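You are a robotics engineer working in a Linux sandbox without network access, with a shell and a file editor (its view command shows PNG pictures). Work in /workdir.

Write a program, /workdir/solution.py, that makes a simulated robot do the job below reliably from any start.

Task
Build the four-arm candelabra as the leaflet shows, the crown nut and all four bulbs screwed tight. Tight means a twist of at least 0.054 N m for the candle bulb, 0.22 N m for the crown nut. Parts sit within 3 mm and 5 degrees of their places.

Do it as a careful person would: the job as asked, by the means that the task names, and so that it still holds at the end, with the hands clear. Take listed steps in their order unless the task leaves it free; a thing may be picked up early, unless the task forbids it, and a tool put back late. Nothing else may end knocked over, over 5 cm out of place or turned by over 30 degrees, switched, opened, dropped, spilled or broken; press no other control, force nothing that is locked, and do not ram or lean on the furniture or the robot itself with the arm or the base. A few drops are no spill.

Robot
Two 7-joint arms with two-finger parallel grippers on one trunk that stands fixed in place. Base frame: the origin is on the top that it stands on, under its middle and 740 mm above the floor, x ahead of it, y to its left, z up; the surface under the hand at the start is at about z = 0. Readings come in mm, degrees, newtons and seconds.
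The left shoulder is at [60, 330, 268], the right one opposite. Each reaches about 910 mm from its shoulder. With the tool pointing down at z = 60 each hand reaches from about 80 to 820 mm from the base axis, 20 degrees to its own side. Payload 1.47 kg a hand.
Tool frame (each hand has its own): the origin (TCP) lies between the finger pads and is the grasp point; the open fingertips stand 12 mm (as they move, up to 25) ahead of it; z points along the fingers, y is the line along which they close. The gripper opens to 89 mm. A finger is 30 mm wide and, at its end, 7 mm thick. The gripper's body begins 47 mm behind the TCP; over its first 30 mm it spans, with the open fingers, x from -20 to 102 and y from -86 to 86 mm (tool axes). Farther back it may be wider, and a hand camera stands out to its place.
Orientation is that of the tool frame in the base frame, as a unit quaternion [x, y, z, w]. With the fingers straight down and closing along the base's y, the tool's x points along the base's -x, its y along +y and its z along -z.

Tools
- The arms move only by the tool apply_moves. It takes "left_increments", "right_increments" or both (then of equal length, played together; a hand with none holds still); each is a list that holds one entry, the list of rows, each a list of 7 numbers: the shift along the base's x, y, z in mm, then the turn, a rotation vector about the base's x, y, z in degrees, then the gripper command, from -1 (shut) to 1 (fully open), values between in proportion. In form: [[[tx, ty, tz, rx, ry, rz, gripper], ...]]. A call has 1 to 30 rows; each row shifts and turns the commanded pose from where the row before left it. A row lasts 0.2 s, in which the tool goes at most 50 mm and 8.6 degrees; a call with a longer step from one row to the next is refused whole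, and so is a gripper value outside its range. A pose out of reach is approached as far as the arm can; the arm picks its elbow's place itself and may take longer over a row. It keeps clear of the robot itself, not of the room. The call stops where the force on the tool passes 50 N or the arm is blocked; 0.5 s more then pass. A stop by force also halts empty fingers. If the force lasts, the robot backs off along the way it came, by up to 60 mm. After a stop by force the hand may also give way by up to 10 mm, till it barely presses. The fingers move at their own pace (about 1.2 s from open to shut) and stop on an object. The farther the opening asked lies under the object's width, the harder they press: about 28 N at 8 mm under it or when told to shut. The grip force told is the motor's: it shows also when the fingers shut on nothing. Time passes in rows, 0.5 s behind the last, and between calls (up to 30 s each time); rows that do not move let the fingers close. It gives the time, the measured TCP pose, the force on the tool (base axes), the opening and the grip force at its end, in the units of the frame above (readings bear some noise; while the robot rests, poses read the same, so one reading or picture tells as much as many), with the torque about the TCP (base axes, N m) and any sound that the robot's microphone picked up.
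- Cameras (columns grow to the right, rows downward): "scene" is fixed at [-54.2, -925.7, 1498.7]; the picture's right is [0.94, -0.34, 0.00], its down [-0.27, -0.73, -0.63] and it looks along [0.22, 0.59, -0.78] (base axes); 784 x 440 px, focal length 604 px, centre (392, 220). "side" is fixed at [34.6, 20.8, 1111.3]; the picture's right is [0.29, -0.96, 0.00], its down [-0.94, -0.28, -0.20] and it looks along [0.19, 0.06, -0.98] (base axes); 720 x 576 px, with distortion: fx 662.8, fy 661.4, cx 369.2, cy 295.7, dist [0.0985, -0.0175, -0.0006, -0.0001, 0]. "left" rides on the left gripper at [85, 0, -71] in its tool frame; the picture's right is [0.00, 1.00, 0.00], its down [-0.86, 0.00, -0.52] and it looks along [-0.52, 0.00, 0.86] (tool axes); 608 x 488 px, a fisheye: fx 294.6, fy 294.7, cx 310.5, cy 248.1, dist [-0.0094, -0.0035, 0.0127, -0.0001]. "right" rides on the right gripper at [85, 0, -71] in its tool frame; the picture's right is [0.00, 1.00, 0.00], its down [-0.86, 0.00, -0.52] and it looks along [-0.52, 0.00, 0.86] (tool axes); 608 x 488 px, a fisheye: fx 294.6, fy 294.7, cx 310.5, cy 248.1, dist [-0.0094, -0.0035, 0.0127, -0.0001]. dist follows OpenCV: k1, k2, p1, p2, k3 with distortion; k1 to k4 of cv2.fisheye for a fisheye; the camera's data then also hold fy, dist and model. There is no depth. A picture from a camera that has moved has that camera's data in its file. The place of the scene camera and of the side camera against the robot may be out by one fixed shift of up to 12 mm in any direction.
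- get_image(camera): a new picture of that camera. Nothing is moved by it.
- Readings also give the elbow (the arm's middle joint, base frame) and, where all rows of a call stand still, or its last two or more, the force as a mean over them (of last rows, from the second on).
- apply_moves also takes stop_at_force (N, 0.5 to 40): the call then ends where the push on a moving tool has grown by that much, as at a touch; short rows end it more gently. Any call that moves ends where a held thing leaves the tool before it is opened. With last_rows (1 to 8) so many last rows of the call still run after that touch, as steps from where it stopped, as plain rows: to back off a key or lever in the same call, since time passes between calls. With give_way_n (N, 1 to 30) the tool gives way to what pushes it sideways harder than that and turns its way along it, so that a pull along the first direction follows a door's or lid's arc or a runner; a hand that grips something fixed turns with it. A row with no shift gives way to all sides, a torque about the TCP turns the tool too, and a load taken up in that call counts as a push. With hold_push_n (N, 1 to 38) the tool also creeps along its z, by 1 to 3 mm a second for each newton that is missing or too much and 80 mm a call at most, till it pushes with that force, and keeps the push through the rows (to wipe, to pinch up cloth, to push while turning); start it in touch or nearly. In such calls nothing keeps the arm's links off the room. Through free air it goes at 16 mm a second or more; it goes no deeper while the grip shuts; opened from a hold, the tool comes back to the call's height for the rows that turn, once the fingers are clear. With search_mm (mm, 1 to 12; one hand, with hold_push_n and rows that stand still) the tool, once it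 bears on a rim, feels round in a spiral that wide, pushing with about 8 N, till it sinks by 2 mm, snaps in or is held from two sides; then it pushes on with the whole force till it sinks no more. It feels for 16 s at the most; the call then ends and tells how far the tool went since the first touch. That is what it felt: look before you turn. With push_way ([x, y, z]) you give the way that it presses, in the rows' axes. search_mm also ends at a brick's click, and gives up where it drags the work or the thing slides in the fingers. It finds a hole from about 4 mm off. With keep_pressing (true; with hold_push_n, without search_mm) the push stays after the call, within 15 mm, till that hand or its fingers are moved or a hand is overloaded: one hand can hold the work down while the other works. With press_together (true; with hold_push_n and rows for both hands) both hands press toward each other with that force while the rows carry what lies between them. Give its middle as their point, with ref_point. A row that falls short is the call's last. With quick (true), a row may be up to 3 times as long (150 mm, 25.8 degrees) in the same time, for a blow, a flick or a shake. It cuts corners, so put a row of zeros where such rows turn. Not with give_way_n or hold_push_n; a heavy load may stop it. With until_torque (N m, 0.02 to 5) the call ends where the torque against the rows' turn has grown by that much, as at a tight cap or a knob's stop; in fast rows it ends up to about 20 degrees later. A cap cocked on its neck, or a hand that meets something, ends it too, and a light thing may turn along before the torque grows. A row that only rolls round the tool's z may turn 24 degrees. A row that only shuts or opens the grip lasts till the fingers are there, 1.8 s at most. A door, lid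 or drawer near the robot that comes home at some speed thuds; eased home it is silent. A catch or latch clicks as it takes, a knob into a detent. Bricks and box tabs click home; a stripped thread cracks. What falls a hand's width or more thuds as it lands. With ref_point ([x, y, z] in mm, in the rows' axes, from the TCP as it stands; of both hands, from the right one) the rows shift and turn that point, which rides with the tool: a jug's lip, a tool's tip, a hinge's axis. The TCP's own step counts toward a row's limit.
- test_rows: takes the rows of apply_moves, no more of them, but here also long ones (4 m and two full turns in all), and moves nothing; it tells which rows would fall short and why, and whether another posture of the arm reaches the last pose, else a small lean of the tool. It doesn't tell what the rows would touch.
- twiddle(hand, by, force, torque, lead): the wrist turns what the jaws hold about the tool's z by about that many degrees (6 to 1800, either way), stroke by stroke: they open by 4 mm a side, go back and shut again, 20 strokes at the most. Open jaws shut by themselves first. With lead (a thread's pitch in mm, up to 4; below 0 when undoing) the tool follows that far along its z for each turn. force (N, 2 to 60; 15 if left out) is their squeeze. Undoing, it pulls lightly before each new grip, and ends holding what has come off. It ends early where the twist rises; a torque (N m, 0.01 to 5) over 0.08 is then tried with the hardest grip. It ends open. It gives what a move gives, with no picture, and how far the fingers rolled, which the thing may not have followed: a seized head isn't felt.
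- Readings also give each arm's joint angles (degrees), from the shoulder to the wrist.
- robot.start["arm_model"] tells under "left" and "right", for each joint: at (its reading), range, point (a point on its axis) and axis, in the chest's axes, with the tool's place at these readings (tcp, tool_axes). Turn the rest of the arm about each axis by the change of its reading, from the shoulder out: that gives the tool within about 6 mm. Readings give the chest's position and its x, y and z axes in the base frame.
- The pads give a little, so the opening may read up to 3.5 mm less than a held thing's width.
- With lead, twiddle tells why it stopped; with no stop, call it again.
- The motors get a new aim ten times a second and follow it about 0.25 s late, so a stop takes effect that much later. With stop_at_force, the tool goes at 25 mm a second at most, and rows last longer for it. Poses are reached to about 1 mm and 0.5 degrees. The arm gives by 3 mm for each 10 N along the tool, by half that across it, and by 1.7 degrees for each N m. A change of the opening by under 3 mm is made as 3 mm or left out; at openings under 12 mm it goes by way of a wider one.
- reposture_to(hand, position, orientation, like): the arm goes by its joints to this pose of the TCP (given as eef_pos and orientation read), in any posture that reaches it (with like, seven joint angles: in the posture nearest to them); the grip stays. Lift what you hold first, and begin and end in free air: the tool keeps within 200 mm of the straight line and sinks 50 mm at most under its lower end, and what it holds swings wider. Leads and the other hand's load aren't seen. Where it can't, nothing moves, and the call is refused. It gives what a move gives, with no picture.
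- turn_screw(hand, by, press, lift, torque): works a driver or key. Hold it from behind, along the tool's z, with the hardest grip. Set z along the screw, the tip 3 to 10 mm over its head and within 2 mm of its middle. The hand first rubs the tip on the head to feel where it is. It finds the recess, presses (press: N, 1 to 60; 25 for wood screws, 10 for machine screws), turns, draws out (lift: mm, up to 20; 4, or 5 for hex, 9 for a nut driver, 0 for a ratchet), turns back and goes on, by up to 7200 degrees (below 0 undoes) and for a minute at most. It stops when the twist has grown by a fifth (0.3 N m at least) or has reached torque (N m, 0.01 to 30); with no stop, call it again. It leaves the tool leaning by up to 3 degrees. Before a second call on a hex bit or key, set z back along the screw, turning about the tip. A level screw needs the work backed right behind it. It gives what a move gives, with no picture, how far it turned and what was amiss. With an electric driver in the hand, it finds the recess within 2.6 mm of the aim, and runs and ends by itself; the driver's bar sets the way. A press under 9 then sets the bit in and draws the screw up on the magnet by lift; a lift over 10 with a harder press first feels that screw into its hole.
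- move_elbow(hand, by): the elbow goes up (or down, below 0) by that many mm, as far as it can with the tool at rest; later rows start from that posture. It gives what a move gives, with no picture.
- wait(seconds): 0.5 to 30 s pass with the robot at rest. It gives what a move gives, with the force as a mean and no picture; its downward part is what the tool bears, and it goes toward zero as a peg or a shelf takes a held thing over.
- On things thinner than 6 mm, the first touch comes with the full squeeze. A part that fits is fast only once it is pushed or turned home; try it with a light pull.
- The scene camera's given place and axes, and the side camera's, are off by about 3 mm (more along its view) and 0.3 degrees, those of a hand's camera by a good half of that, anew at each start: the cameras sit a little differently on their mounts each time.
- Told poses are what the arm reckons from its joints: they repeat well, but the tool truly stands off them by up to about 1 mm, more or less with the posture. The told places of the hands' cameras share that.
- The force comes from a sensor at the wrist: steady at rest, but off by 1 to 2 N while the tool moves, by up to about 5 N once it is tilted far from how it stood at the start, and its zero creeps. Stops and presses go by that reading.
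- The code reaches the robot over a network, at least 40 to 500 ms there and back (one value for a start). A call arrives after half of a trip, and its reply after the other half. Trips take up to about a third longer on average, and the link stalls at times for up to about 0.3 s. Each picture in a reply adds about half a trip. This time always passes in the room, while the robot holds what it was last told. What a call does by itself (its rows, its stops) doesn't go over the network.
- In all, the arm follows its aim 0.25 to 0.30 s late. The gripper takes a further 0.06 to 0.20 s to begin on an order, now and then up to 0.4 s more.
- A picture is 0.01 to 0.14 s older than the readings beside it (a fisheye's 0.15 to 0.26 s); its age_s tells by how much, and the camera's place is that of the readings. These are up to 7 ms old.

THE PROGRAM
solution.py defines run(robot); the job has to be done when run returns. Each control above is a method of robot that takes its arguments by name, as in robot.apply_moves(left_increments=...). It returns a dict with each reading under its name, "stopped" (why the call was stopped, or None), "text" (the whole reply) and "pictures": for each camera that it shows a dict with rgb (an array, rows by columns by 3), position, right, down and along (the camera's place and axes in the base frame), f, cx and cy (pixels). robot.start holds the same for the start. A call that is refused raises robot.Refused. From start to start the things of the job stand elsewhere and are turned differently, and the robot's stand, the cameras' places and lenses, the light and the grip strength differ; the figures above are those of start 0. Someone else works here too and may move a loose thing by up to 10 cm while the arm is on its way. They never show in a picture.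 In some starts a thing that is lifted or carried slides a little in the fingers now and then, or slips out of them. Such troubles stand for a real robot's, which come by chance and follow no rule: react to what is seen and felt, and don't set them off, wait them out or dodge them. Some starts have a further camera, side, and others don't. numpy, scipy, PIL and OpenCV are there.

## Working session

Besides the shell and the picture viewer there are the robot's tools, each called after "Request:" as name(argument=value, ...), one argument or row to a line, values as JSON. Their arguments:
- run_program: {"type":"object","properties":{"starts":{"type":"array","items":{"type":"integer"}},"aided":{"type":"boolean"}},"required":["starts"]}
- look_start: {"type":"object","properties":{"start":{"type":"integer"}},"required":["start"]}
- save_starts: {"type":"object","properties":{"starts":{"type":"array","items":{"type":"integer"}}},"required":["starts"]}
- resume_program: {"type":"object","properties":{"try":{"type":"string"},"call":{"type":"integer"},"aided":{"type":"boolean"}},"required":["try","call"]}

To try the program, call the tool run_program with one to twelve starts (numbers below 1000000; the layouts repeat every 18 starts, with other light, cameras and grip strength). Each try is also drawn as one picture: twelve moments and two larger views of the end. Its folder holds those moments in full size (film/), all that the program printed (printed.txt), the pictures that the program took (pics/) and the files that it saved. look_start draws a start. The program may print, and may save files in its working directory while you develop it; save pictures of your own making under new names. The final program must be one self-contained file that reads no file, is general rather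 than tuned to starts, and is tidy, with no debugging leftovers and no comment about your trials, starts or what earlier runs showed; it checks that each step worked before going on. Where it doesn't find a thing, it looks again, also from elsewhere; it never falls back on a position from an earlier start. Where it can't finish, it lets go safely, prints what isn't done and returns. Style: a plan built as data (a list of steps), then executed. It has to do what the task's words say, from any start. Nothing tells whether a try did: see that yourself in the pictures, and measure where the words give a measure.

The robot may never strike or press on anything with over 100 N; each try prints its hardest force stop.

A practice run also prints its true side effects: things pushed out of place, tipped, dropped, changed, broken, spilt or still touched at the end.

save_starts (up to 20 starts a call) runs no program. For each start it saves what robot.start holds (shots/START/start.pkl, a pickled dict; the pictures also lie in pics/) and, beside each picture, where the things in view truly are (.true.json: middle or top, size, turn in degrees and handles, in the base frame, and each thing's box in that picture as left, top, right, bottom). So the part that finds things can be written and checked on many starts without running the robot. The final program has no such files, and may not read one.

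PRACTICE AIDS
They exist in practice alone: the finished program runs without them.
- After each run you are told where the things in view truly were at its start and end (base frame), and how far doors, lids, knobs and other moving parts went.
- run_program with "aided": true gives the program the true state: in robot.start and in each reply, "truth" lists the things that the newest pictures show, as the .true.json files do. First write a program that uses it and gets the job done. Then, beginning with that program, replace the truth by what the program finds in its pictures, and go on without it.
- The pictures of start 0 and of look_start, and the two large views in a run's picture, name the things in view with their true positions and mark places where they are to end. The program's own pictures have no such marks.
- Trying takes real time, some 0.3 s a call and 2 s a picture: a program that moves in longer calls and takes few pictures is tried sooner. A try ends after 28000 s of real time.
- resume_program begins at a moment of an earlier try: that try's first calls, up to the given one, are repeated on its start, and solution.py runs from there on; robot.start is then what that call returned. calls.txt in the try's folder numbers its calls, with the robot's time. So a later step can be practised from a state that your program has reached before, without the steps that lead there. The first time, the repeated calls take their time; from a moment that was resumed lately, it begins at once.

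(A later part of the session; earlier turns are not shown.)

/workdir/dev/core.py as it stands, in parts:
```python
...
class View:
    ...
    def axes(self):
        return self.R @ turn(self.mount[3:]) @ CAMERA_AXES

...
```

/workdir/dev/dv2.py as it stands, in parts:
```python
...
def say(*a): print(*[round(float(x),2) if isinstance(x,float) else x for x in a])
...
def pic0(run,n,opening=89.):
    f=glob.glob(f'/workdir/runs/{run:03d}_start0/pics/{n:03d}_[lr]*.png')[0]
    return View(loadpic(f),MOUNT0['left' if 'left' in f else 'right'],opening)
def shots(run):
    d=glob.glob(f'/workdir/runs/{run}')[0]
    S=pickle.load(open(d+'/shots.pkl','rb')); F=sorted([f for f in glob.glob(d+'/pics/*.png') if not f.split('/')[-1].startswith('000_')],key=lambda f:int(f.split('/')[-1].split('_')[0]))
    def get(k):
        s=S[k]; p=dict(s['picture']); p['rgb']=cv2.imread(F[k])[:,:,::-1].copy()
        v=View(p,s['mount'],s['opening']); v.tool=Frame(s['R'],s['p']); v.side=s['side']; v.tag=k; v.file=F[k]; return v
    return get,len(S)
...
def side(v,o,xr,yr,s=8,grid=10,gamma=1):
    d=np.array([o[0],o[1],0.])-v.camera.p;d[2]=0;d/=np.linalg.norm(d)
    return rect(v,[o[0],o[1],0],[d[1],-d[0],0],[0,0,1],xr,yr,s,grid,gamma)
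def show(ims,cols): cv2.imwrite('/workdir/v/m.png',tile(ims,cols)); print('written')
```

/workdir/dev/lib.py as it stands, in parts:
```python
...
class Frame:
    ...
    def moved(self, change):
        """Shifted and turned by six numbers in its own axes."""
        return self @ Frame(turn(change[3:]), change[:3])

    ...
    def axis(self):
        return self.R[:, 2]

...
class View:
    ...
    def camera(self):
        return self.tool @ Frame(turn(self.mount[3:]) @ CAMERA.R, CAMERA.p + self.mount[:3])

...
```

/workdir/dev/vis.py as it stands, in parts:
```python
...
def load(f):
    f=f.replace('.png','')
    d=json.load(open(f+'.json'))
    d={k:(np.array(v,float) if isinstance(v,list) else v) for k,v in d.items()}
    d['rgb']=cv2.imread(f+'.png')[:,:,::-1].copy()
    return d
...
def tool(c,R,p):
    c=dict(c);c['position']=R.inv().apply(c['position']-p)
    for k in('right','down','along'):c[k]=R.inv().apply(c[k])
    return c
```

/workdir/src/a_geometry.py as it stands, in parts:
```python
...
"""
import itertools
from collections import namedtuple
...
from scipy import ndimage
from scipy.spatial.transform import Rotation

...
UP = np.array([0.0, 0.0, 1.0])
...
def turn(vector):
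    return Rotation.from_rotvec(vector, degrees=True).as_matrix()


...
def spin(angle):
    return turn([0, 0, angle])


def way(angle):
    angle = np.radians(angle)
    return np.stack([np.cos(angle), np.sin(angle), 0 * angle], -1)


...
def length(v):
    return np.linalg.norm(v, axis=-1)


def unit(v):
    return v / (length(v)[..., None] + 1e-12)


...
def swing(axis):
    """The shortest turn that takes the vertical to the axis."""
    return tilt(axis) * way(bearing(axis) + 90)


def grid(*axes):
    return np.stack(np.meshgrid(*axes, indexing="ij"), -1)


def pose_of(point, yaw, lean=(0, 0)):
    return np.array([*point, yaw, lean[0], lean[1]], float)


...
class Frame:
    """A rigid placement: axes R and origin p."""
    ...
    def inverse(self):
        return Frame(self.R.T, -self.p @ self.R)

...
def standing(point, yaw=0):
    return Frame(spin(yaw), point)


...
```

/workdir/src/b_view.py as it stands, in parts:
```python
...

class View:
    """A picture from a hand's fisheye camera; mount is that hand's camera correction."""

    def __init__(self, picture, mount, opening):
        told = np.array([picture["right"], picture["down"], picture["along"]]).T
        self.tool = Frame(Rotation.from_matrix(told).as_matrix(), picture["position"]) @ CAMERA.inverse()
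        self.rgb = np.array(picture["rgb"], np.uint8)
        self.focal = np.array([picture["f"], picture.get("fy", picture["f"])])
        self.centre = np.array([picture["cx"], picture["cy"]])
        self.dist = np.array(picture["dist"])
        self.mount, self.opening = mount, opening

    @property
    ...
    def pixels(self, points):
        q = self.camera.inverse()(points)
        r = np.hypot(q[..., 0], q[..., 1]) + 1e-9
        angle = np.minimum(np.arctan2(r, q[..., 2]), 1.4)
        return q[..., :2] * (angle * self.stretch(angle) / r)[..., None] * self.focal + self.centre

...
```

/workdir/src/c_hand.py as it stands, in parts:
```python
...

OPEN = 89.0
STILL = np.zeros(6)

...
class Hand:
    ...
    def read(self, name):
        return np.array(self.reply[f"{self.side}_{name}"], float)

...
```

View /workdir/v/m.png

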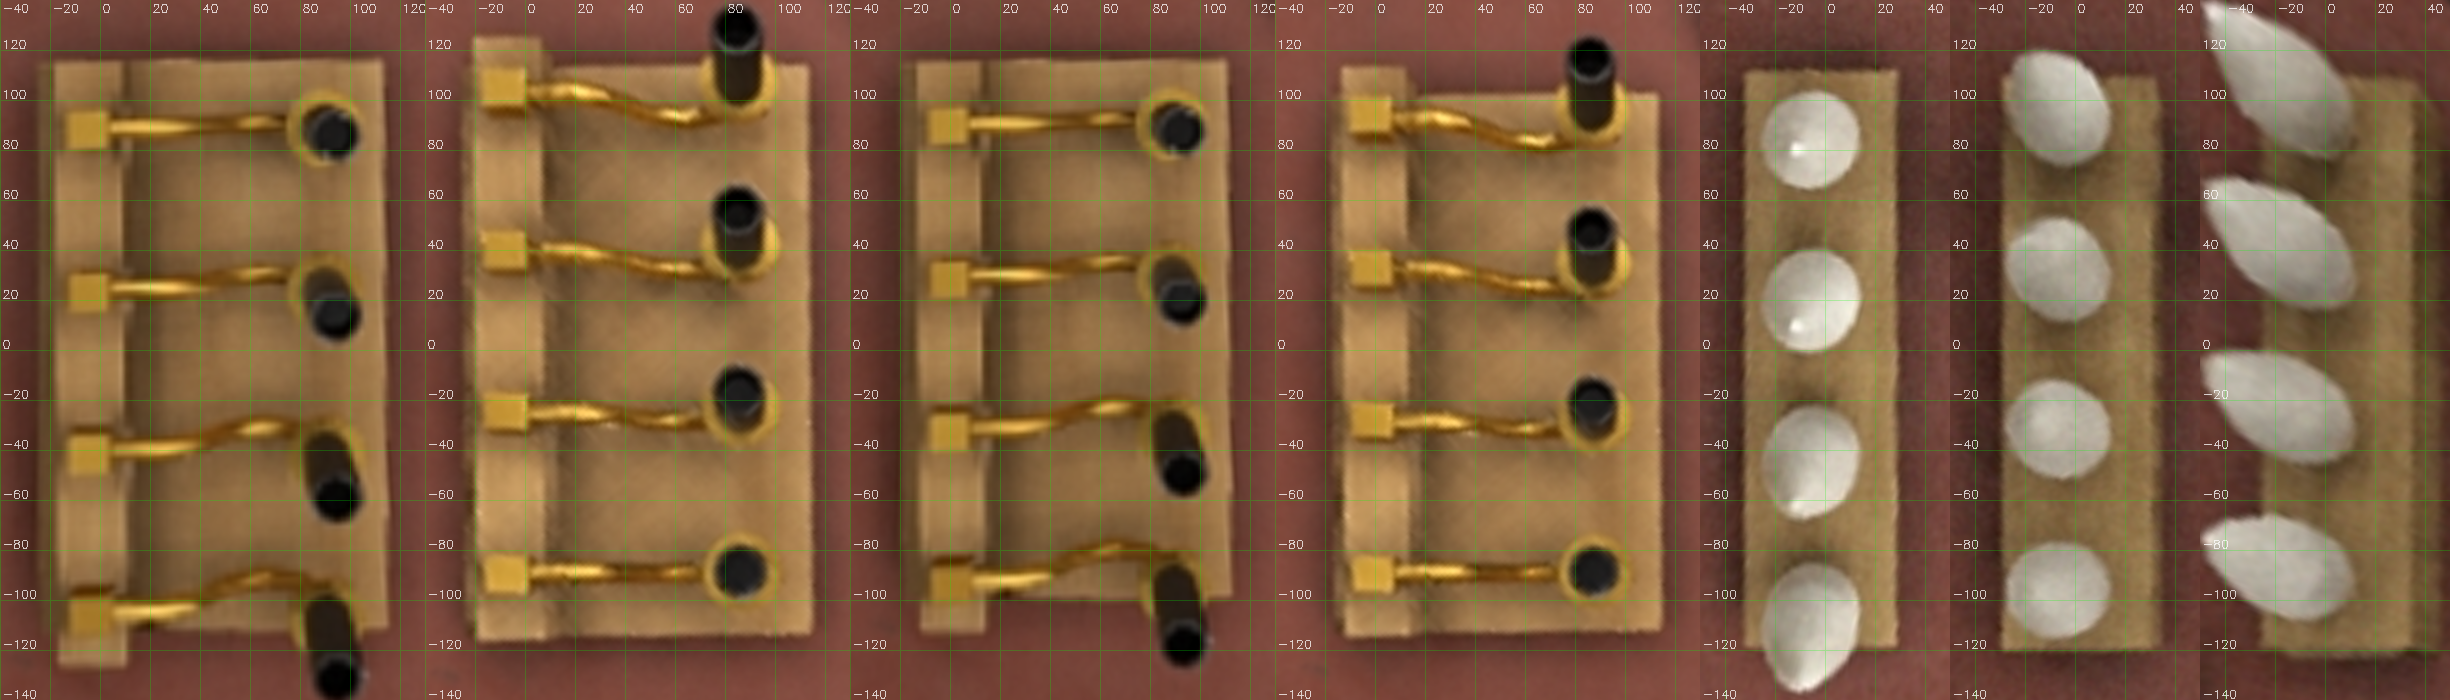

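```bash
cd /workdir && git init -q 2>/dev/null; mv src/c_hand.py src/e_hand.py; python3 - <<'E'
s=open('/workdir/src/a_geometry.py').read()
s=s.replace("from scipy.spatial.transform import Rotation","from scipy.spatial import cKDTree\nfrom scipy.spatial.transform import Rotation")
s=s.replace('''def pose_of(point''','''def spaced(low, high, step):
    """The middles of equal parts of a stretch, about a step apart."""
    count = max(1, round((high - low) / step))
    return low + (np.arange(count) + 0.5) * (high - low) / count


def thinned(points, step):
    """The indices of about one point to each cube of that side."""
    return np.unique(np.round(points / step), axis=0, return_index=True)[1]


def box(x, y, z, step):
    """Points on the faces of a box."""
    points = grid(*[np.linspace(a, b, 2 + int(abs(b - a) / step)) for a, b in (x, y, z)])
    outer = np.ones(points.shape[:3], bool)
    outer[1:-1, 1:-1, 1:-1] = False
    return points[outer]


def pose_of(point''')
open('/workdir/src/a_geometry.py','w').write(s)
E
mv src/b_view.py src/c_view.py
cat > src/b_shapes.py <<'E'


# ---------------------------------------------------------------- shapes

TABLE, GOLD, WOOD, TEAL, PALE, DARK, OTHER, HIDDEN = range(8)
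ORIGIN = standing([0, 0, 0])


class Solid:
    """A closed profile of (radius, height) corners, outside upward, turned about the frame's z.

    Each of its edges is a row of four vectors: a point, the tangent and the normals of the two faces.
    """

    def __init__(self, colour, profile, frame=ORIGIN, square=False):
        self.colour, self.frame, self.square = colour, frame, square
        self.corners = np.array(profile, float)
        self.steps = np.roll(self.corners, -1, 0) - self.corners
        sides = 4 if square else int(np.clip(2.5 * self.corners[:, 0].max(), 20, 96))
        half, normals, rows = 180 / sides, unit(self.steps[:, ::-1] * [1, -1]), []

        def at(flat, angle):
            return flat[0] * way(angle) + flat[1] * UP

        for corner, step, normal, before in zip(self.corners, self.steps, normals, np.roll(normals, 1, 0)):
            width = corner[0] * np.tan(np.radians(half))
            if corner[0] > 0:
                rows += [[at(corner, 0) + [0, s, 0], way(90), at(before, 0), at(normal, 0)]
                         for s in spaced(-width, width, 2.5)]
            if corner[0] + step[0] / 2 > 0:
                rows += [[at((corner + s * unit(step)) / [np.cos(np.radians(half)), 1], half), at(unit(step), half),
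                          at(normal, 0), at(normal, 2 * half)] for s in spaced(0, length(step), 2.5)]
        self.edges = carried(np.concatenate([np.array(rows) @ spin(2 * half * k).T for k in range(sides)]), frame)

    def contains(self, points):
        x, y, z = self.frame.inverse()(points).T
        r, inside = np.maximum(abs(x), abs(y)) if self.square else np.hypot(x, y), np.zeros(len(z), bool)
        for (r0, z0), (dr, dz) in zip(self.corners, self.steps):
            if dz:
                inside ^= ((z0 > z) != (z0 + dz > z)) & (r < r0 + (z - z0) * dr / dz)
        return inside


def carried(edges, frame):
    return edges @ frame.R.T + np.outer([1, 0, 0, 0], frame.p)


def tube(colour, radius, path):
    ends = np.array([[x, 0, z] for x, z in path], float)
    return [Solid(colour, [(0, 0), (radius, 0), (radius, length(b - a)), (0, length(b - a))],
                  Frame(turn(swing(unit(b - a))), a)) for a, b in zip(ends, ends[1:])]


class Shape:
    """What a kind of thing looks like; skin samples its surface. Furniture has a skin only."""

    def __init__(self, name, solids=(), skin=None, colour=None):
        self.name, self.solids = name, solids
        if solids:
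            self.edges = np.concatenate([solid.edges for solid in solids])
            self.edge_colours = np.concatenate([[solid.colour] * len(solid.edges) for solid in solids])
            few = thinned(self.edges[:, 0], 3.5)
            self.skin, self.colours = self.edges[few, 0], self.edge_colours[few]
        else:
            self.skin, self.colours = skin, np.full(len(skin), colour)
        self.colour = np.bincount(self.colours).argmax()
        self.middle = (self.skin.min(0) + self.skin.max(0)) / 2


class Thing:
    def __init__(self, shape, frame):
        self.shape, self.frame = shape, frame

    @property
    def middle(self):
        return self.frame(self.shape.middle)

    @property
    def skin(self):
        return self.frame(self.shape.skin)


SOCKET_AT, HUB_TOP, HOLDER_AT = 21, 84, 88

HOLDER = Shape("holder", [
    Solid(GOLD, [(0, 8), (4.5, 8), (14, 16), (14, 20), (0, 20)], standing([HOLDER_AT, 0, 0])),
    Solid(DARK, [(0, 20), (9, 20), (9, 62), (7.2, 62), (7.2, 45), (0, 45)], standing([HOLDER_AT, 0, 0]))])
ARM = Shape("arm", [
    Solid(GOLD, [(0, -20), (4.7, -20), (4.7, 0), (7, 0), (7, 13), (0, 13)], square=True),
    *tube(GOLD, 3.5, [(7, 8), (27, 8), (41, 2), (51, -10), (68, -17), (82, -11), (88, 0), (88, 8)]),
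    *HOLDER.solids])
STAND = Shape("stand", [
    Solid(GOLD, [(0, 0), (72, 0), (72, 4), (13, 21), (10, 32), (16, 42), (9, 55), (34, 55), (34, HUB_TOP),
                 (7.5, HUB_TOP), (7.5, 96), (4, 96), (4, 110), (0, 110)]),
    *[Solid(GOLD, [(5, 82), (5.1, 82), (5.1, HUB_TOP), (5, HUB_TOP)], standing(SOCKET_AT * way(90 * k)), square=True)
      for k in range(4)]])
NUT = Shape("crown nut", [Solid(GOLD, [(0, 0), (29.4, 0), (29.4, 4), (14, 4), (14, 23), (5.5, 31), (2, 46), (0, 46)])])
CUP = Shape("drip cup", [Solid(TEAL, [(9.4, 0), (15, 0), (24.15, 4), (24.15, 14), (21.5, 14), (21, 6), (14, 3.5), (9.4, 3.5)])])
SLEEVE = Shape("sleeve", [Solid(PALE, [(9.5, 0), (13, 0), (13, 38), (9.5, 38)])])
BULB = Shape("bulb", [Solid(PALE, [(0, 0), (4, 0), (6.4, 3), (6.4, 17), (10.5, 21), (16.3, 34), (17.5, 44), (16.5, 53),
                                   (12.5, 66), (7.5, 76), (2, 86), (0, 86)])])
ARM_RACK = Shape("arm rack", colour=WOOD, skin=np.vstack([
    box((-22, 112), (-114, 114), (10, 10), 5), box((-13, 13), (-114, 114), (10, 36), 5)]))
BULB_RACK = Shape("bulb rack", colour=WOOD, skin=box((-30, 30), (-114, 114), (4, 24), 5))
LEAFLET = Shape("leaflet", colour=PALE, skin=box((0, 0), (-208, 208), (0, 297), 6) @ turn([0, 27.5, 0]).T + 3 * UP)


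# ---------------------------------------------------------------- the gripper

OPEN = 89.0


def fingertip(opening):
    """How far the fingertips stand ahead of the TCP."""
    return np.interp(opening, [0, 17, 44, 66, OPEN], [24.2, 24.8, 23.2, 19, 11.7])


def jaw_boxes(opening):
    """The fingers, their links and the gripper's body, as spans along the tool's x, y and z."""
    inner, tip = opening / 2, fingertip(opening)
    jaw = [((-16, 16), (inner, inner + 7.5), (tip - 42, tip)),
           ((-11, 11), (inner + 4, inner + 14), (tip - 44, tip - 7)),
           ((-16, 16), (inner + 2, inner + 30), (tip - 58, tip - 42)),
           ((-16, 16), (inner + 8, 56 + opening / 3), (-90, tip - 58))]
    return jaw + [(x, (-y[1], -y[0]), z) for x, y, z in jaw] + [((-22, 34), (-53, 53), (-100, -47))]


WRIST = np.vstack([box((-58, -30), (-30, 30), (-122, -82), 8), box((30, 112), (-17, 17), (-130, -66), 8),
                   box((-38, 38), (-38, 38), (-185, -100), 12), box((-48, 48), (-48, 48), (-290, -185), 16)])


@functools.lru_cache(None)
def gripper_skin(opening):
    return np.vstack([box(*spans, 4 if spans[2][1] > 0 else 7) for spans in jaw_boxes(opening)] + [WRIST])
E
sed -i 's/^import itertools/import functools\nimport itertools/' src/a_geometry.py
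python3 - <<'E'
s=open('/workdir/src/c_view.py').read()
s=s.replace('''        self.mount, self.opening = mount, opening
''','''        self.mount, self.labels = mount, colour_labels(self.rgb)
        rows, columns = np.indices(self.labels.shape)
        self.labels[np.hypot(columns - self.centre[0], rows - self.centre[1]) > 0.99 * self.focal[0]] = HIDDEN
        for spans in jaw_boxes(opening):
            self.cover(self.tool(box(*spans, 12)))
''')
s=s.replace('''class View:''','''def colour_labels(rgb):
    """Sorts the pixels by their hue and brightness against the table's in the same picture."""
    r, g, b = np.log(cv2.GaussianBlur(rgb.astype(np.float32), (0, 0), 0.7) + 2).transpose(2, 0, 1)
    tones = np.stack([r - g, g - b, (r + g + b) / 3])
    table = (tones[0] > 0.3) & (tones[1] < 0.5 * tones[0]) & (tones[2] > 3.6)
    red, yellow, light = tones - (np.median(tones[:, table], 1) if table.mean() > 0.02 else [0.49, 0.12, 4.43]) \\
        * np.ones((1, 1, 1)).T
    rules = [(red < -0.72, TEAL), ((yellow > 0.55) & (light > -1.2), GOLD), ((light < -0.55) & (red < -0.2), DARK),
             ((red > -0.15) & (yellow < 0.16), TABLE), ((red < -0.24) & (yellow < 0.24), PALE), (yellow > 0.2, WOOD)]
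    return np.select(*zip(*rules), OTHER).astype(np.uint8)


def sampled(image, pixels):
    return cv2.remap(image, pixels.astype(np.float32), None, cv2.INTER_LINEAR)


class View:''')
s=s.replace('''    red, yellow, light = tones - (np.median(tones[:, table], 1) if table.mean() > 0.02 else [0.49, 0.12, 4.43]) \\
        * np.ones((1, 1, 1)).T
''','''    usual = np.median(tones[:, table], 1) if table.mean() > 0.02 else np.array([0.49, 0.12, 4.43])
    red, yellow, light = tones - usual[:, None, None]
''')
s+='''
    def cover(self, points):
        """Marks what lies behind a convex body as hidden."""
        hull = cv2.convexHull(np.round(self.pixels(points)).astype(np.int32))
        cv2.fillConvexPoly(self.labels, hull, HIDDEN)
        cv2.polylines(self.labels, [hull], True, HIDDEN, 3)

    def labels_at(self, pixels):
        rows, columns = self.labels.shape
        x, y = np.moveaxis(np.round(pixels).astype(int), -1, 0)
        within = (x > 0) & (x < columns - 1) & (y > 0) & (y < rows - 1)
        return np.where(within, self.labels[y * within, x * within], HIDDEN)
'''
open('/workdir/src/c_view.py','w').write(s)
s=open('/workdir/src/e_hand.py').read()
s=s.replace("OPEN = 89.0\n","")
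open('/workdir/src/e_hand.py','w').write(s)
E
cat >> dev/dv2.py <<'E'
PAL=np.array([[60,60,160],[0,200,255],[60,120,170],[200,200,0],[255,255,255],[30,30,30],[200,0,200],[90,90,90]],np.uint8)
def labelled(v): return PAL[v.labels]
def bgr(v): return v.rgb[:,:,::-1].copy()
E
cat > dev/u4.py <<'E'
from dv2 import *
get,n=shots('014_start1'); g2,_=shots('017_start0'); g3,_=shots('014_start14')
V=[get(3),get(16),g3(13),g3(5),g2(3),g2(6),g2(9),g2(15),pic0(13,425,26),pic0(13,485,35),pic0(7,127,14),pic0(13,471,55)]
show([cv2.resize(x,None,fx=.7,fy=.7,interpolation=cv2.INTER_AREA) for v in V for x in (cv2.addWeighted(bgr(v),.35,labelled(v),.65,0),)],4)
for s in (ARM,STAND,NUT,CUP,SLEEVE,BULB,ARM_RACK,LEAFLET): print(s.name,len(s.skin),len(getattr(s,'edges',[])),s.colour)
print(len(gripper_skin(50)))
E
time python3 dev/u4.py
```

```text
written
arm 726 2958 1
stand 4322 13088 1
crown nut 746 3358 1
drip cup 508 1680 3
sleeve 528 1152 4
bulb 652 2193 4
arm rack 3810 0 2
leaflet 7242 0 4
3616
real	0m1.144s
user	0m1.121s
sys	0m0.101s
```

View /workdir/v/m.png

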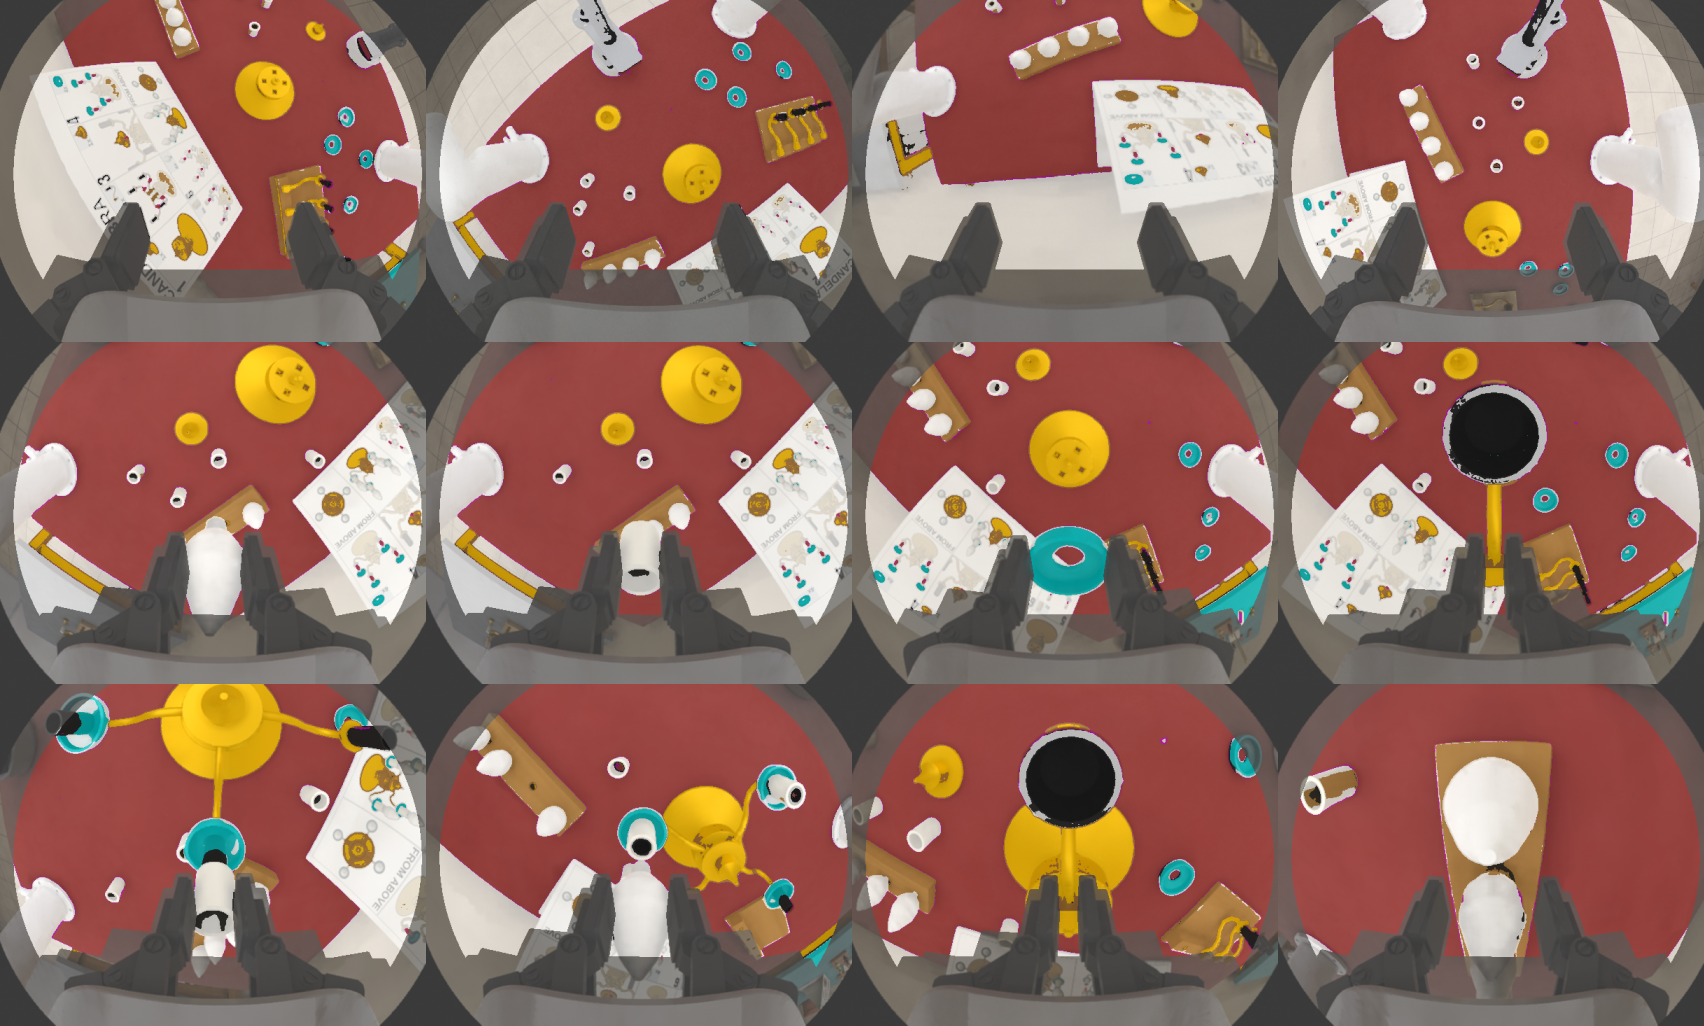

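```bash
cd /workdir && python3 - <<'E'
s=open('src/b_shapes.py').read()
s=s.replace("TABLE, GOLD, WOOD, TEAL, PALE, DARK, OTHER, HIDDEN = range(8)","TABLE, GOLD, WOOD, TEAL, PALE, DARK, HIDDEN = 1, 2, 4, 8, 16, 32, 64")
s=s.replace('''(-90, tip - 58))]
    return jaw + [(x, (-y[1], -y[0]), z) for x, y, z in jaw] + [((-22, 34), (-53, 53), (-100, -47))]''','''(-90, tip - 58)),
           ((-22, 30), (0, 20), (-100, -48)), ((-22, 32), (20, 53), (-100, -48))]
    return jaw + [(x, (-y[1], -y[0]), z) for x, y, z in jaw]''')
open('src/b_shapes.py','w').write(s)
s=open('src/c_view.py').read()
a=s.index("    rules = ["); b=s.index("def sampled")
s=s[:a]+'''    neutral = (red > -0.78) & (red < -0.24)
    labels = (TABLE * ((red > -0.15) & (yellow < 0.16)) + GOLD * (yellow > 0.52) + TEAL * (red < -0.66)
              + WOOD * ((yellow > 0.2) & (yellow < 0.6) & (red > -0.33))
              + PALE * (neutral & (yellow < 0.33) & (light > -0.9))
              + DARK * ((light < -1.1) | neutral & (yellow < 0.1) & (light < -0.1)))
    return labels.astype(np.uint8)


'''+s[b:]
s=s.replace('"""Sorts the pixels by their hue and brightness against the table\'s in the same picture."""','"""For each pixel, the colours that it may be of, judged against the table\'s in the same picture."""')
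s=s.replace("> 0.99 * self.focal[0]]","> 0.49 * len(columns[0])]")
open('src/c_view.py','w').write(s)
s=open('dev/dv2.py').read()
s=s.replace("def labelled(v): return PAL[v.labels]","""def labelled(v):
    o=np.zeros(v.labels.shape+(3,),np.uint8)+np.uint8([200,0,200])
    for k,c in ((0,0),(2,2),(4,4),(5,5),(3,3),(1,1),(6,7)): o[v.labels&(1<<k)>0]=PAL[c]
    return o""")
s+='''
def draw(v,things,size=420,pad=25,gamma=.8,reach=2,full=False):
    E,C,S=outline(v,things); at,n,st,ok=None,None,None,None
    allp=v.pixels(np.vstack([t.skin for t in things])); lo,hi=allp.min(0)-pad,allp.max(0)+pad
    if full: lo,hi=np.array([0,0]),np.array([608,488])
    c=(lo+hi)/2; s=size/max(hi-lo); M=np.array([[s,0,size/2-s*c[0]],[0,s,size/2-s*c[1]]])
    im=cv2.warpAffine((255*(v.rgb[:,:,::-1]/255.)**gamma).astype(np.uint8),M,(size,size),flags=cv2.INTER_CUBIC)
    if len(E):
        at,n,w=sightings(v,E,C,S,reach); p=v.pixels(E[:,0]); good=(w>0)&(length(at-p)<1.2)
        for q,g,sil in zip(p@M[:,:2].T+M[:,2],good,S): cv2.circle(im,tuple((q*8).round().astype(int).tolist()),10,((0,255,0) if sil else (255,255,0)) if g else (0,0,255) if sil else (255,0,255),-1,cv2.LINE_AA,3)
    return im
'''
open('dev/dv2.py','w').write(s)
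E
cat > src/d_vision.py <<'E'


# ---------------------------------------------------------------- finding and measuring

def outline(view, things):
    """The edges of the things that the view shows, their colours, and which of them are contours."""
    edges = np.concatenate([carried(thing.shape.edges, thing.frame) for thing in things])
    colours = np.concatenate([thing.shape.edge_colours for thing in things])
    sight = unit(view.camera.p - edges[:, 0])
    facing = np.einsum("nfc,nc->nf", edges[:, 2:], sight) > 0
    contour = facing[:, 0] != facing[:, 1]
    crease = facing.all(1) & (np.sum(edges[:, 2] * edges[:, 3], 1) < 0.3)
    shown = np.flatnonzero(contour | crease)
    shown = shown[view.labels_at(view.pixels(edges[shown, 0])) != HIDDEN]
    starts = edges[shown, 0] + 0.4 * (edges[shown, 2] + edges[shown, 3])
    rays = starts[:, None] + sight[shown, None] * np.geomspace(1.5, 110, 36)[:, None]
    blocked = np.zeros(rays.shape[:2], bool)
    for thing in things:
        points = thing.frame.inverse()(rays)
        near = ((points > thing.shape.skin.min(0) - 1) & (points < thing.shape.skin.max(0) + 1)).all(2)
        for solid in thing.shape.solids:
            blocked[near] |= solid.contains(points[near])
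    shown = shown[~blocked.any(1)]
    return edges[shown], colours[shown], contour[shown]


def sightings(view, edges, colours, contour, reach):
    """Seeks each edge across itself, within reach pixels: where it is, its normal and a weight."""
    at = view.pixels(edges[:, 0])
    along = unit(view.pixels(edges[:, 0] + 0.1 * edges[:, 1]) - at)
    normal = along[:, ::-1] * [1, -1]
    outward = view.pixels(edges[:, 0] + 0.1 * (edges[:, 2] + edges[:, 3])) - at
    normal *= np.where(np.sum(normal * outward, 1, keepdims=True) < 0, -1, 1)
    steps = np.arange(-reach - 2.5, reach + 2.6, 0.5)
    across = at[:, None] + normal[:, None] * steps[:, None]
    image = view.rgb.astype(np.float32)
    profile = sum(sampled(image, across + k * along[:, None]) for k in (-1, 0, 1)) / 3
    fall = length(profile[:, 2:-6] + profile[:, 3:-5] - profile[:, 5:-3] - profile[:, 6:-2]) / 3
    labels = view.labels_at(across)
    own = labels & colours[:, None] > 0
    inner, outer = own[:, :-8] | own[:, 2:-6], own[:, 8:]
    trust = np.where(contour[:, None], inner * (1 - 0.6 * outer), 0.4 * (inner | outer))
    trust = (trust * (labels[:, :-8] != HIDDEN) * (labels[:, 8:] != HIDDEN))[:, 1:-1]
    before, peak, after, steps = fall[:, :-2], fall[:, 1:-1], fall[:, 2:], steps[5:-5]
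    score = np.sqrt(peak) * (peak >= before) * (peak >= after) * (peak > 7) * trust * (1 - 0.5 * (steps / reach) ** 2)
    best = np.arange(len(at)), score.argmax(1)
    shift = steps[best[1]] + 0.25 * (after - before)[best] / np.maximum((2 * peak - before - after)[best], 1e-3)
    weight = (score[best] > 0) * np.minimum(1, peak[best] / 25) * np.maximum(trust[best], 0.6)
    return at + normal * np.clip(shift, -reach - 1, reach + 1)[:, None], normal, weight


def solve(errors, weights, x, spread, scale):
    """Robust least squares, with x held toward zero by its spread."""
    free = np.flatnonzero(spread)
    for _ in range(3):
        error = errors(x)
        slopes = np.stack([(errors(x + step) - error) / 0.01 for step in 0.01 * np.eye(len(x))[free]], 1)
        pull = slopes.T * weights / (1 + (error / scale) ** 2) / (3 * scale) ** 2
        hold = 1 / np.square(spread[free])
        x = x.copy()
        x[free] -= np.linalg.solve(pull @ slopes + np.diag(hold), pull @ error + x[free] * hold)
    return x


def fit(views, things, pivot, spread, reaches=(6, 4, 2, 2)):
    """Moves the things as one body till their edges fall on those in the views.

    spread tells how far they may shift along and turn about the pivot's axes.
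    Gives the motion and the share of the contour that was found.
    """
    def motion(x):
        return pivot.moved(x) @ pivot.inverse()

    def errors(x):
        move = motion(x)
        return np.concatenate([np.sum((view.pixels(move(points)) - at) * normal, 1)
                               for view, points, at, normal, _, _ in seen])

    x = np.zeros(6)
    for reach in reaches:
        seen = []
        for view in views:
            edges, colours, contour = outline(view, [Thing(t.shape, motion(x) @ t.frame) for t in things])
            if len(edges):
                seen.append((view, motion(x).inverse()(edges[:, 0]), *sightings(view, edges, colours, contour, reach), contour))
        if not seen:
            return ORIGIN, 0
        weights, contour = (np.concatenate([entry[k] for entry in seen]) for k in (4, 5))
        x = solve(errors, weights, x, np.array(spread, float), max(0.45, reach / 4))
    return motion(x), np.sum(contour & (weights > 0) & (abs(errors(x)) < 1.3)) / (contour.sum() + 8)


def probes(shape, rest):
    """Points on a shape that rests so, with their colours, and points beside it; all from its middle."""
    random = np.random.default_rng(0)
    skin = rest(shape.skin) - rest(shape.middle) * [1, 1, 0]
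    chosen = random.choice(len(skin), 32, replace=False)
    margin = 6 if shape.solids else 12
    beside = skin[random.choice(len(skin), 3000)] + margin * way(random.uniform(0, 360, 3000))
    beside = beside[cKDTree(skin[:, :2]).query(beside[:, :2])[0] > 0.8 * margin]
    return skin[chosen], shape.colours[chosen], beside[:32]


def share(views, points, colours):
    """For each row of points, the share of them that the views show in these colours."""
    hits = seen = 0
    for view in views:
        labels = view.labels_at(view.pixels(points))
        hits, seen = hits + np.sum(labels & colours > 0, -1), seen + np.sum(labels != HIDDEN, -1)
    return hits / np.maximum(seen, 0.5 * points.shape[-2])


def guesses(views, shape, rest, spots, count):
    """The likeliest frames of a shape that rests so on one of the spots, a grid of table points."""
    inside, colours, beside = probes(shape, rest)
    there = share(views, spots[..., None, :] + np.median(inside[:, 2]) * UP, shape.colour) > 0.4
    spots = spots[ndimage.binary_dilation(there, iterations=4)]
    round_one = shape in (NUT, CUP, SLEEVE, BULB, STAND) and abs(rest.axis[2]) > 0.99
    step = 360 if round_one else np.clip(300 / length(inside[:, :2]).max(), 3, 15)
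    found = []
    for yaw in np.arange(0, 360, step):
        on, off = inside @ spin(yaw).T, beside @ spin(yaw).T
        likely = spots[share(views, spots[:, None] + on[:6], colours[:6]) > 0.4]
        scores = share(views, likely[:, None] + on, colours) - share(views, likely[:, None] + off, shape.colour)
        found += [(scores[k], likely[k], yaw) for k in np.flatnonzero(scores > 0.2)]
    best = []
    for score, spot, yaw in sorted(found, key=lambda entry: -entry[0]):
        if len(best) < count and all(length(spot - other) > 22 for other, _ in best):
            best.append((spot, standing(spot, yaw) @ standing(-rest(shape.middle) * [1, 1, 0]) @ rest))
            best[-1][1].score = score  #DEV
    return [frame for _, frame in best]
E
cat > dev/u5.py <<'E'
from dv2 import *
s=sys.argv[1]
get,n=shots('014_start'+s)
V=[get(k) for k in (0,1,2,3,4,5,11,12,13,14,15,16)]
T=json.load(open(f'shots/{s}/pics/000_scene.true.json'))['things']
C=np.array([t['centre'] for t in T])
def spots(step): return grid(np.arange(-50,750,step),np.arange(-700,700,step),[0.])[:,:,0]
ims=[]
for shape,rest,n,step in((STAND,ORIGIN,2,6),(NUT,ORIGIN,3,4),(CUP,ORIGIN,6,4),(SLEEVE,ORIGIN,6,4),(BULB,standing([0,0,8]),6,4),(ARM,Frame(turn([0,2,0]),[0,0,36]),6,4),(ARM_RACK,ORIGIN,2,7),(BULB_RACK,ORIGIN,2,7),(LEAFLET,ORIGIN,1,10)):
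    t=time.time(); G=guesses(V,shape,rest,spots(step),n); say(shape.name,'time',time.time()-t)
    for f in G:
        th=Thing(shape,f); sup=0
        if shape.solids:
            m,sup=fit(V,[th],standing(th.middle),[4,4,0,0,0,4*(shape is ARM)]); th.frame=m@f
        k=np.argmin(length(C[:,:2]-th.middle[:2]))
        say('   ',f.score,sup,th.middle,th.frame.yaw,T[k]['name'],th.middle[:2]-C[k,:2],T[k]['yaw'])
E
time python3 dev/u5.py 1
```

```text
stand time 0.07
    0.87 0.6 [332.74 -10.25  55.  ] 0.0 candelabra stand [-1.26  3.75] -31.0
    0.5 0.19 [320.33  12.95  55.  ] 0.0 candelabra stand [-13.67  26.95] -31.0
crown nut time 0.15
    0.82 0.7 [111.38 -97.97  23.  ] 0.0 candle sleeve [-88.62 124.03] -103.0
    0.48 0.17 [374.86 -20.52  23.  ] 0.0 candelabra stand [40.86 -6.52] -31.0
    0.44 0.21 [363.44 -49.5   23.  ] 0.0 candelabra stand [ 29.44 -35.5 ] -31.0
drip cup time 0.1
    0.67 0.77 [149.97 273.16   7.  ] 0.0 enamel drip cup [-0.03 -0.84] -103.0
    0.67 0.78 [238.9  183.28   7.  ] 0.0 enamel drip cup [-0.1  -0.72] -84.0
    0.63 0.7 [164.3  139.04   7.  ] 0.0 enamel drip cup [ 0.3  -0.96] -113.0
    0.6 0.78 [248.31 367.82   7.  ] 0.0 enamel drip cup [ 0.31 -1.18] -80.0
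    0.24 0.19 [224.42 389.33   7.  ] 0.0 enamel drip cup [-23.58  20.33] -80.0
    0.23 0.18 [140.04 160.41   7.  ] 0.0 enamel drip cup [-23.96  20.41] -113.0
sleeve time 2.12
    0.36 0.65 [ 345.37 -337.76   19.  ] 0.0 candle sleeve [1.37 3.24] -72.0
    0.33 0.7 [ 241.54 -279.21   19.  ] 0.0 candle sleeve [-0.46  3.79] -82.0
    0.32 0.61 [ 280.08 -155.15   19.  ] 0.0 candle sleeve [-0.92  3.85] -70.0
    0.3 0.67 [ 199.15 -218.45   19.  ] 0.0 candle sleeve [-0.85  3.55] -103.0
    0.27 0.04 [716.08 635.35  19.  ] 0.0 candelabra arm [299.08 245.35] 163.0
    0.23 0.23 [518.25 -56.36  19.  ] 0.0 candle bulb [ 77.25 149.64] 80.0
bulb time 2.05
    0.47 0.23 [437.69 293.93  51.  ] 0.0 candelabra arm [ 38.69 -39.07] 163.0
    0.47 0.23 [419.07 235.82  51.  ] 0.0 candelabra arm [ 37.07 -39.18] 163.0
    0.46 0.18 [451.62 349.12  51.  ] 0.0 candelabra arm [ 34.62 -40.88] 163.0
    0.42 0.34 [ 448.39 -193.59   51.  ] 0.0 candle bulb [ 7.39 12.41] 80.0
    0.4 0.66 [ 411.15 -380.65   51.  ] 0.0 candle bulb [ -8.85 -55.65] 80.0
    0.37 0.28 [ 278.61 -148.66   51.  ] 0.0 candle sleeve [-2.39 10.34] -70.0
arm time 3.78
    0.46 0.51 [364.07 217.81  55.22] 163.29 candelabra arm [-0.93 -0.19] 163.0
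    0.41 0.52 [380.93 274.64  55.22] 163.45 candelabra arm [-1.07 -0.36] 163.0
    0.39 0.51 [398.15 331.91  55.22] 163.15 candelabra arm [-0.85 -1.09] 163.0
    0.38 0.52 [415.53 388.78  55.22] 163.88 candelabra arm [-1.47 -1.22] 163.0
    0.23 0.25 [366.72 253.58  55.22] 127.22 candelabra arm [-15.28 -21.42] 163.0
    0.2 0.2 [403.01 369.02  55.22] 130.73 candelabra arm [-13.99 -20.98] 163.0
arm rack time 4.09
    0.7 0 [391. 301.  23.] 162.0 candelabra arm [ 9. 26.] 163.0
    0.58 0 [384. 273.  23.] 162.0 candelabra arm [ 2. -2.] 163.0
bulb rack time 4.04
    0.56 0 [ 426. -294.   14.] 171.0 candle bulb [ -5. -29.] 80.0
    0.49 0 [356. 315.  14.] 162.0 candelabra arm [-43. -18.] 163.0
leaflet time 32.24
    0.7 0 [ 500.   -700.    134.72] -90.0 candle bulb [  80. -375.] 80.0
real	0m55.261s
user	0m54.328s
sys	0m0.626s
```

```bash
cd /workdir && python3 - <<'E'
s=open('src/b_shapes.py').read()
s=s.replace("TABLE, GOLD, WOOD, TEAL, PALE, DARK, HIDDEN = 1, 2, 4, 8, 16, 32, 64","TABLE, GOLD, WOOD, TEAL, CREAM, DARK, WHITE, HIDDEN = 1, 2, 4, 8, 16, 32, 64, 128")
s=s.replace('Shape("sleeve", [Solid(PALE','Shape("sleeve", [Solid(CREAM').replace("PALE","WHITE")
open('src/b_shapes.py','w').write(s)
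s=open('src/c_view.py').read()
s=s.replace("+ PALE * (neutral & (yellow < 0.33) & (light > -0.9))","+ CREAM * (neutral & (yellow > -0.03) & (yellow < 0.35) & (light > -0.9))\n              + WHITE * (neutral & (yellow < 0.07) & (light > -0.3))")
open('src/c_view.py','w').write(s)
s=open('src/d_vision.py').read()
s=s.replace('''    """For each row of points, the share of them that the views show in these colours."""''','''    """For each point, the share of the views that show it in that colour."""''')
s=s.replace('''hits + np.sum(labels & colours > 0, -1), seen + np.sum(labels != HIDDEN, -1)
    return hits / np.maximum(seen, 0.5 * points.shape[-2])''','''hits + (labels & colours > 0), seen + (labels != HIDDEN)
    return np.where(seen, hits / np.maximum(seen, 1), 0.4)''')
s=s.replace("share(views, spots[..., None, :] + np.median(inside[:, 2]) * UP, shape.colour) > 0.4","share(views, spots + np.median(inside[:, 2]) * UP, shape.colour) > 0.4")
s=s.replace("spots = spots[ndimage.binary_dilation(there, iterations=4)]","spots = spots[ndimage.binary_dilation(there, iterations=4) & allowed]")
s=s.replace("def guesses(views, shape, rest, spots, count)","def guesses(views, shape, rest, spots, allowed, count)")
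s=s.replace("colours[:6]) > 0.4]","colours[:6]).mean(1) > 0.45]")
s=s.replace("scores = share(views, likely[:, None] + on, colours) - share(views, likely[:, None] + off, shape.colour)","scores = (share(views, likely[:, None] + on, colours).mean(1)\n                  - (share(views, likely[:, None] + off, shape.colour) ** 2).mean(1))")
open('src/d_vision.py','w').write(s)
s=open('dev/dv2.py').read()
s=s.replace("((0,0),(2,2),(4,4),(5,5),(3,3),(1,1),(6,7))","((0,0),(2,2),(4,6),(6,4),(5,5),(3,3),(1,1),(7,7))").replace("[200,0,200],[90,90,90]]","[150,255,150],[90,90,90]]")
open('dev/dv2.py','w').write(s)
s=open('dev/u5.py').read()
s=s.replace("spots(step),n)","spots(step),spots(step)@way(-44.5 if s=='14' else 0)<(530 if s=='14' else 660),n)")
open('dev/u5.py','w').write(s)
E
time python3 dev/u5.py 1; python3 dev/u4.py >/dev/null && echo ok
```

```text
stand time 0.06
    0.94 0.6 [332.74 -10.25  55.  ] 0.0 candelabra stand [-1.26  3.75] -31.0
    0.56 0.2 [311.03  -3.44  55.  ] 0.0 candelabra stand [-22.97  10.56] -31.0
crown nut time 0.12
    0.85 0.7 [111.38 -97.97  23.  ] 0.0 candle sleeve [-88.62 124.03] -103.0
    0.53 0.2 [379.32  -8.1   23.  ] 0.0 candelabra stand [45.32  5.9 ] -31.0
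    0.47 0.22 [364.11 -46.54  23.  ] 0.0 candelabra stand [ 30.11 -32.54] -31.0
drip cup time 0.07
    0.73 0.77 [149.97 273.16   7.  ] 0.0 enamel drip cup [-0.03 -0.84] -103.0
    0.69 0.78 [238.9  183.28   7.  ] 0.0 enamel drip cup [-0.1  -0.72] -84.0
    0.66 0.78 [248.31 367.82   7.  ] 0.0 enamel drip cup [ 0.31 -1.18] -80.0
    0.66 0.7 [164.3  139.04   7.  ] 0.0 enamel drip cup [ 0.3  -0.96] -113.0
    0.3 0.18 [126.43 296.06   7.  ] 0.0 enamel drip cup [-23.57  22.06] -103.0
    0.3 0.18 [140.04 160.41   7.  ] 0.0 enamel drip cup [-23.96  20.41] -113.0
sleeve time 0.61
    0.49 0.65 [ 345.4  -337.76   19.  ] 0.0 candle sleeve [1.4  3.24] -72.0
    0.46 0.61 [ 280.08 -155.16   19.  ] 0.0 candle sleeve [-0.92  3.84] -70.0
    0.44 0.67 [ 199.04 -218.52   19.  ] 0.0 candle sleeve [-0.96  3.48] -103.0
    0.44 0.67 [ 241.66 -279.2    19.  ] 0.0 candle sleeve [-0.34  3.8 ] -82.0
    0.39 0.12 [414.46 366.52  19.  ] 0.0 candelabra arm [ -2.54 -23.48] 163.0
    0.38 0.27 [ 456.7  -208.07   19.  ] 0.0 candle bulb [15.7  -2.07] 80.0
bulb time 0.68
    0.68 0.55 [ 411.32 -380.61   51.  ] 0.0 candle bulb [ -8.68 -55.61] 80.0
    0.68 0.55 [ 441.01 -202.69   51.  ] 0.0 candle bulb [0.01 3.31] 80.0
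    0.67 0.57 [ 430.45 -262.14   51.  ] 0.0 candle bulb [-0.55  2.86] 80.0
    0.64 0.53 [ 421.64 -321.65   51.  ] 0.0 candle bulb [1.64 3.35] 80.0
    0.45 0.16 [ 18.1  658.75  51.  ] 0.0 enamel drip cup [-229.9   289.75] -80.0
    0.44 0.16 [ 81.08 371.71  51.  ] 0.0 enamel drip cup [-68.92  97.71] -103.0
arm time 2.79
    0.55 0.51 [364.07 217.81  55.22] 163.29 candelabra arm [-0.93 -0.19] 163.0
    0.53 0.52 [380.93 274.64  55.22] 163.45 candelabra arm [-1.07 -0.36] 163.0
    0.49 0.51 [398.15 331.91  55.22] 163.15 candelabra arm [-0.85 -1.09] 163.0
    0.45 0.52 [415.53 388.78  55.22] 163.88 candelabra arm [-1.47 -1.22] 163.0
    0.33 0.25 [366.72 253.58  55.22] 127.22 candelabra arm [-15.28 -21.42] 163.0
    0.29 0.2 [403.01 369.02  55.22] 130.73 candelabra arm [-13.99 -20.98] 163.0
arm rack time 3.51
    0.79 0 [391. 301.  23.] 162.0 candelabra arm [ 9. 26.] 163.0
    0.65 0 [384. 273.  23.] 162.0 candelabra arm [ 2. -2.] 163.0
bulb rack time 3.92
    0.61 0 [ 426. -294.   14.] 171.0 candle bulb [ -5. -29.] 80.0
    0.56 0 [426. 301.  14.] -18.0 candelabra arm [ 27. -32.] 163.0
leaflet time 10.34
    0.71 0 [630.    70.   134.72] -3.0 candelabra arm [ 265. -148.] 163.0
ok
real	0m28.586s
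user	0m28.167s
sys	0m0.318s
```

```bash
cd /workdir && cat > dev/u4.py <<'E'
from dv2 import *
get,n=shots('014_start1'); g2,_=shots('017_start0'); g3,_=shots('014_start14'); g4,_=shots('014_start17')
V=[get(2),get(3),get(13),get(14),g3(13),g3(5),g4(3),g4(14),g2(3),g2(6),g2(15),pic0(13,425,26)]
show([cv2.resize(x,None,fx=.6,fy=.6,interpolation=cv2.INTER_AREA) for v in V for x in (cv2.addWeighted(bgr(v),.3,labelled(v),.7,0),)],4)
E
python3 dev/u4.py
```

```text
written
```

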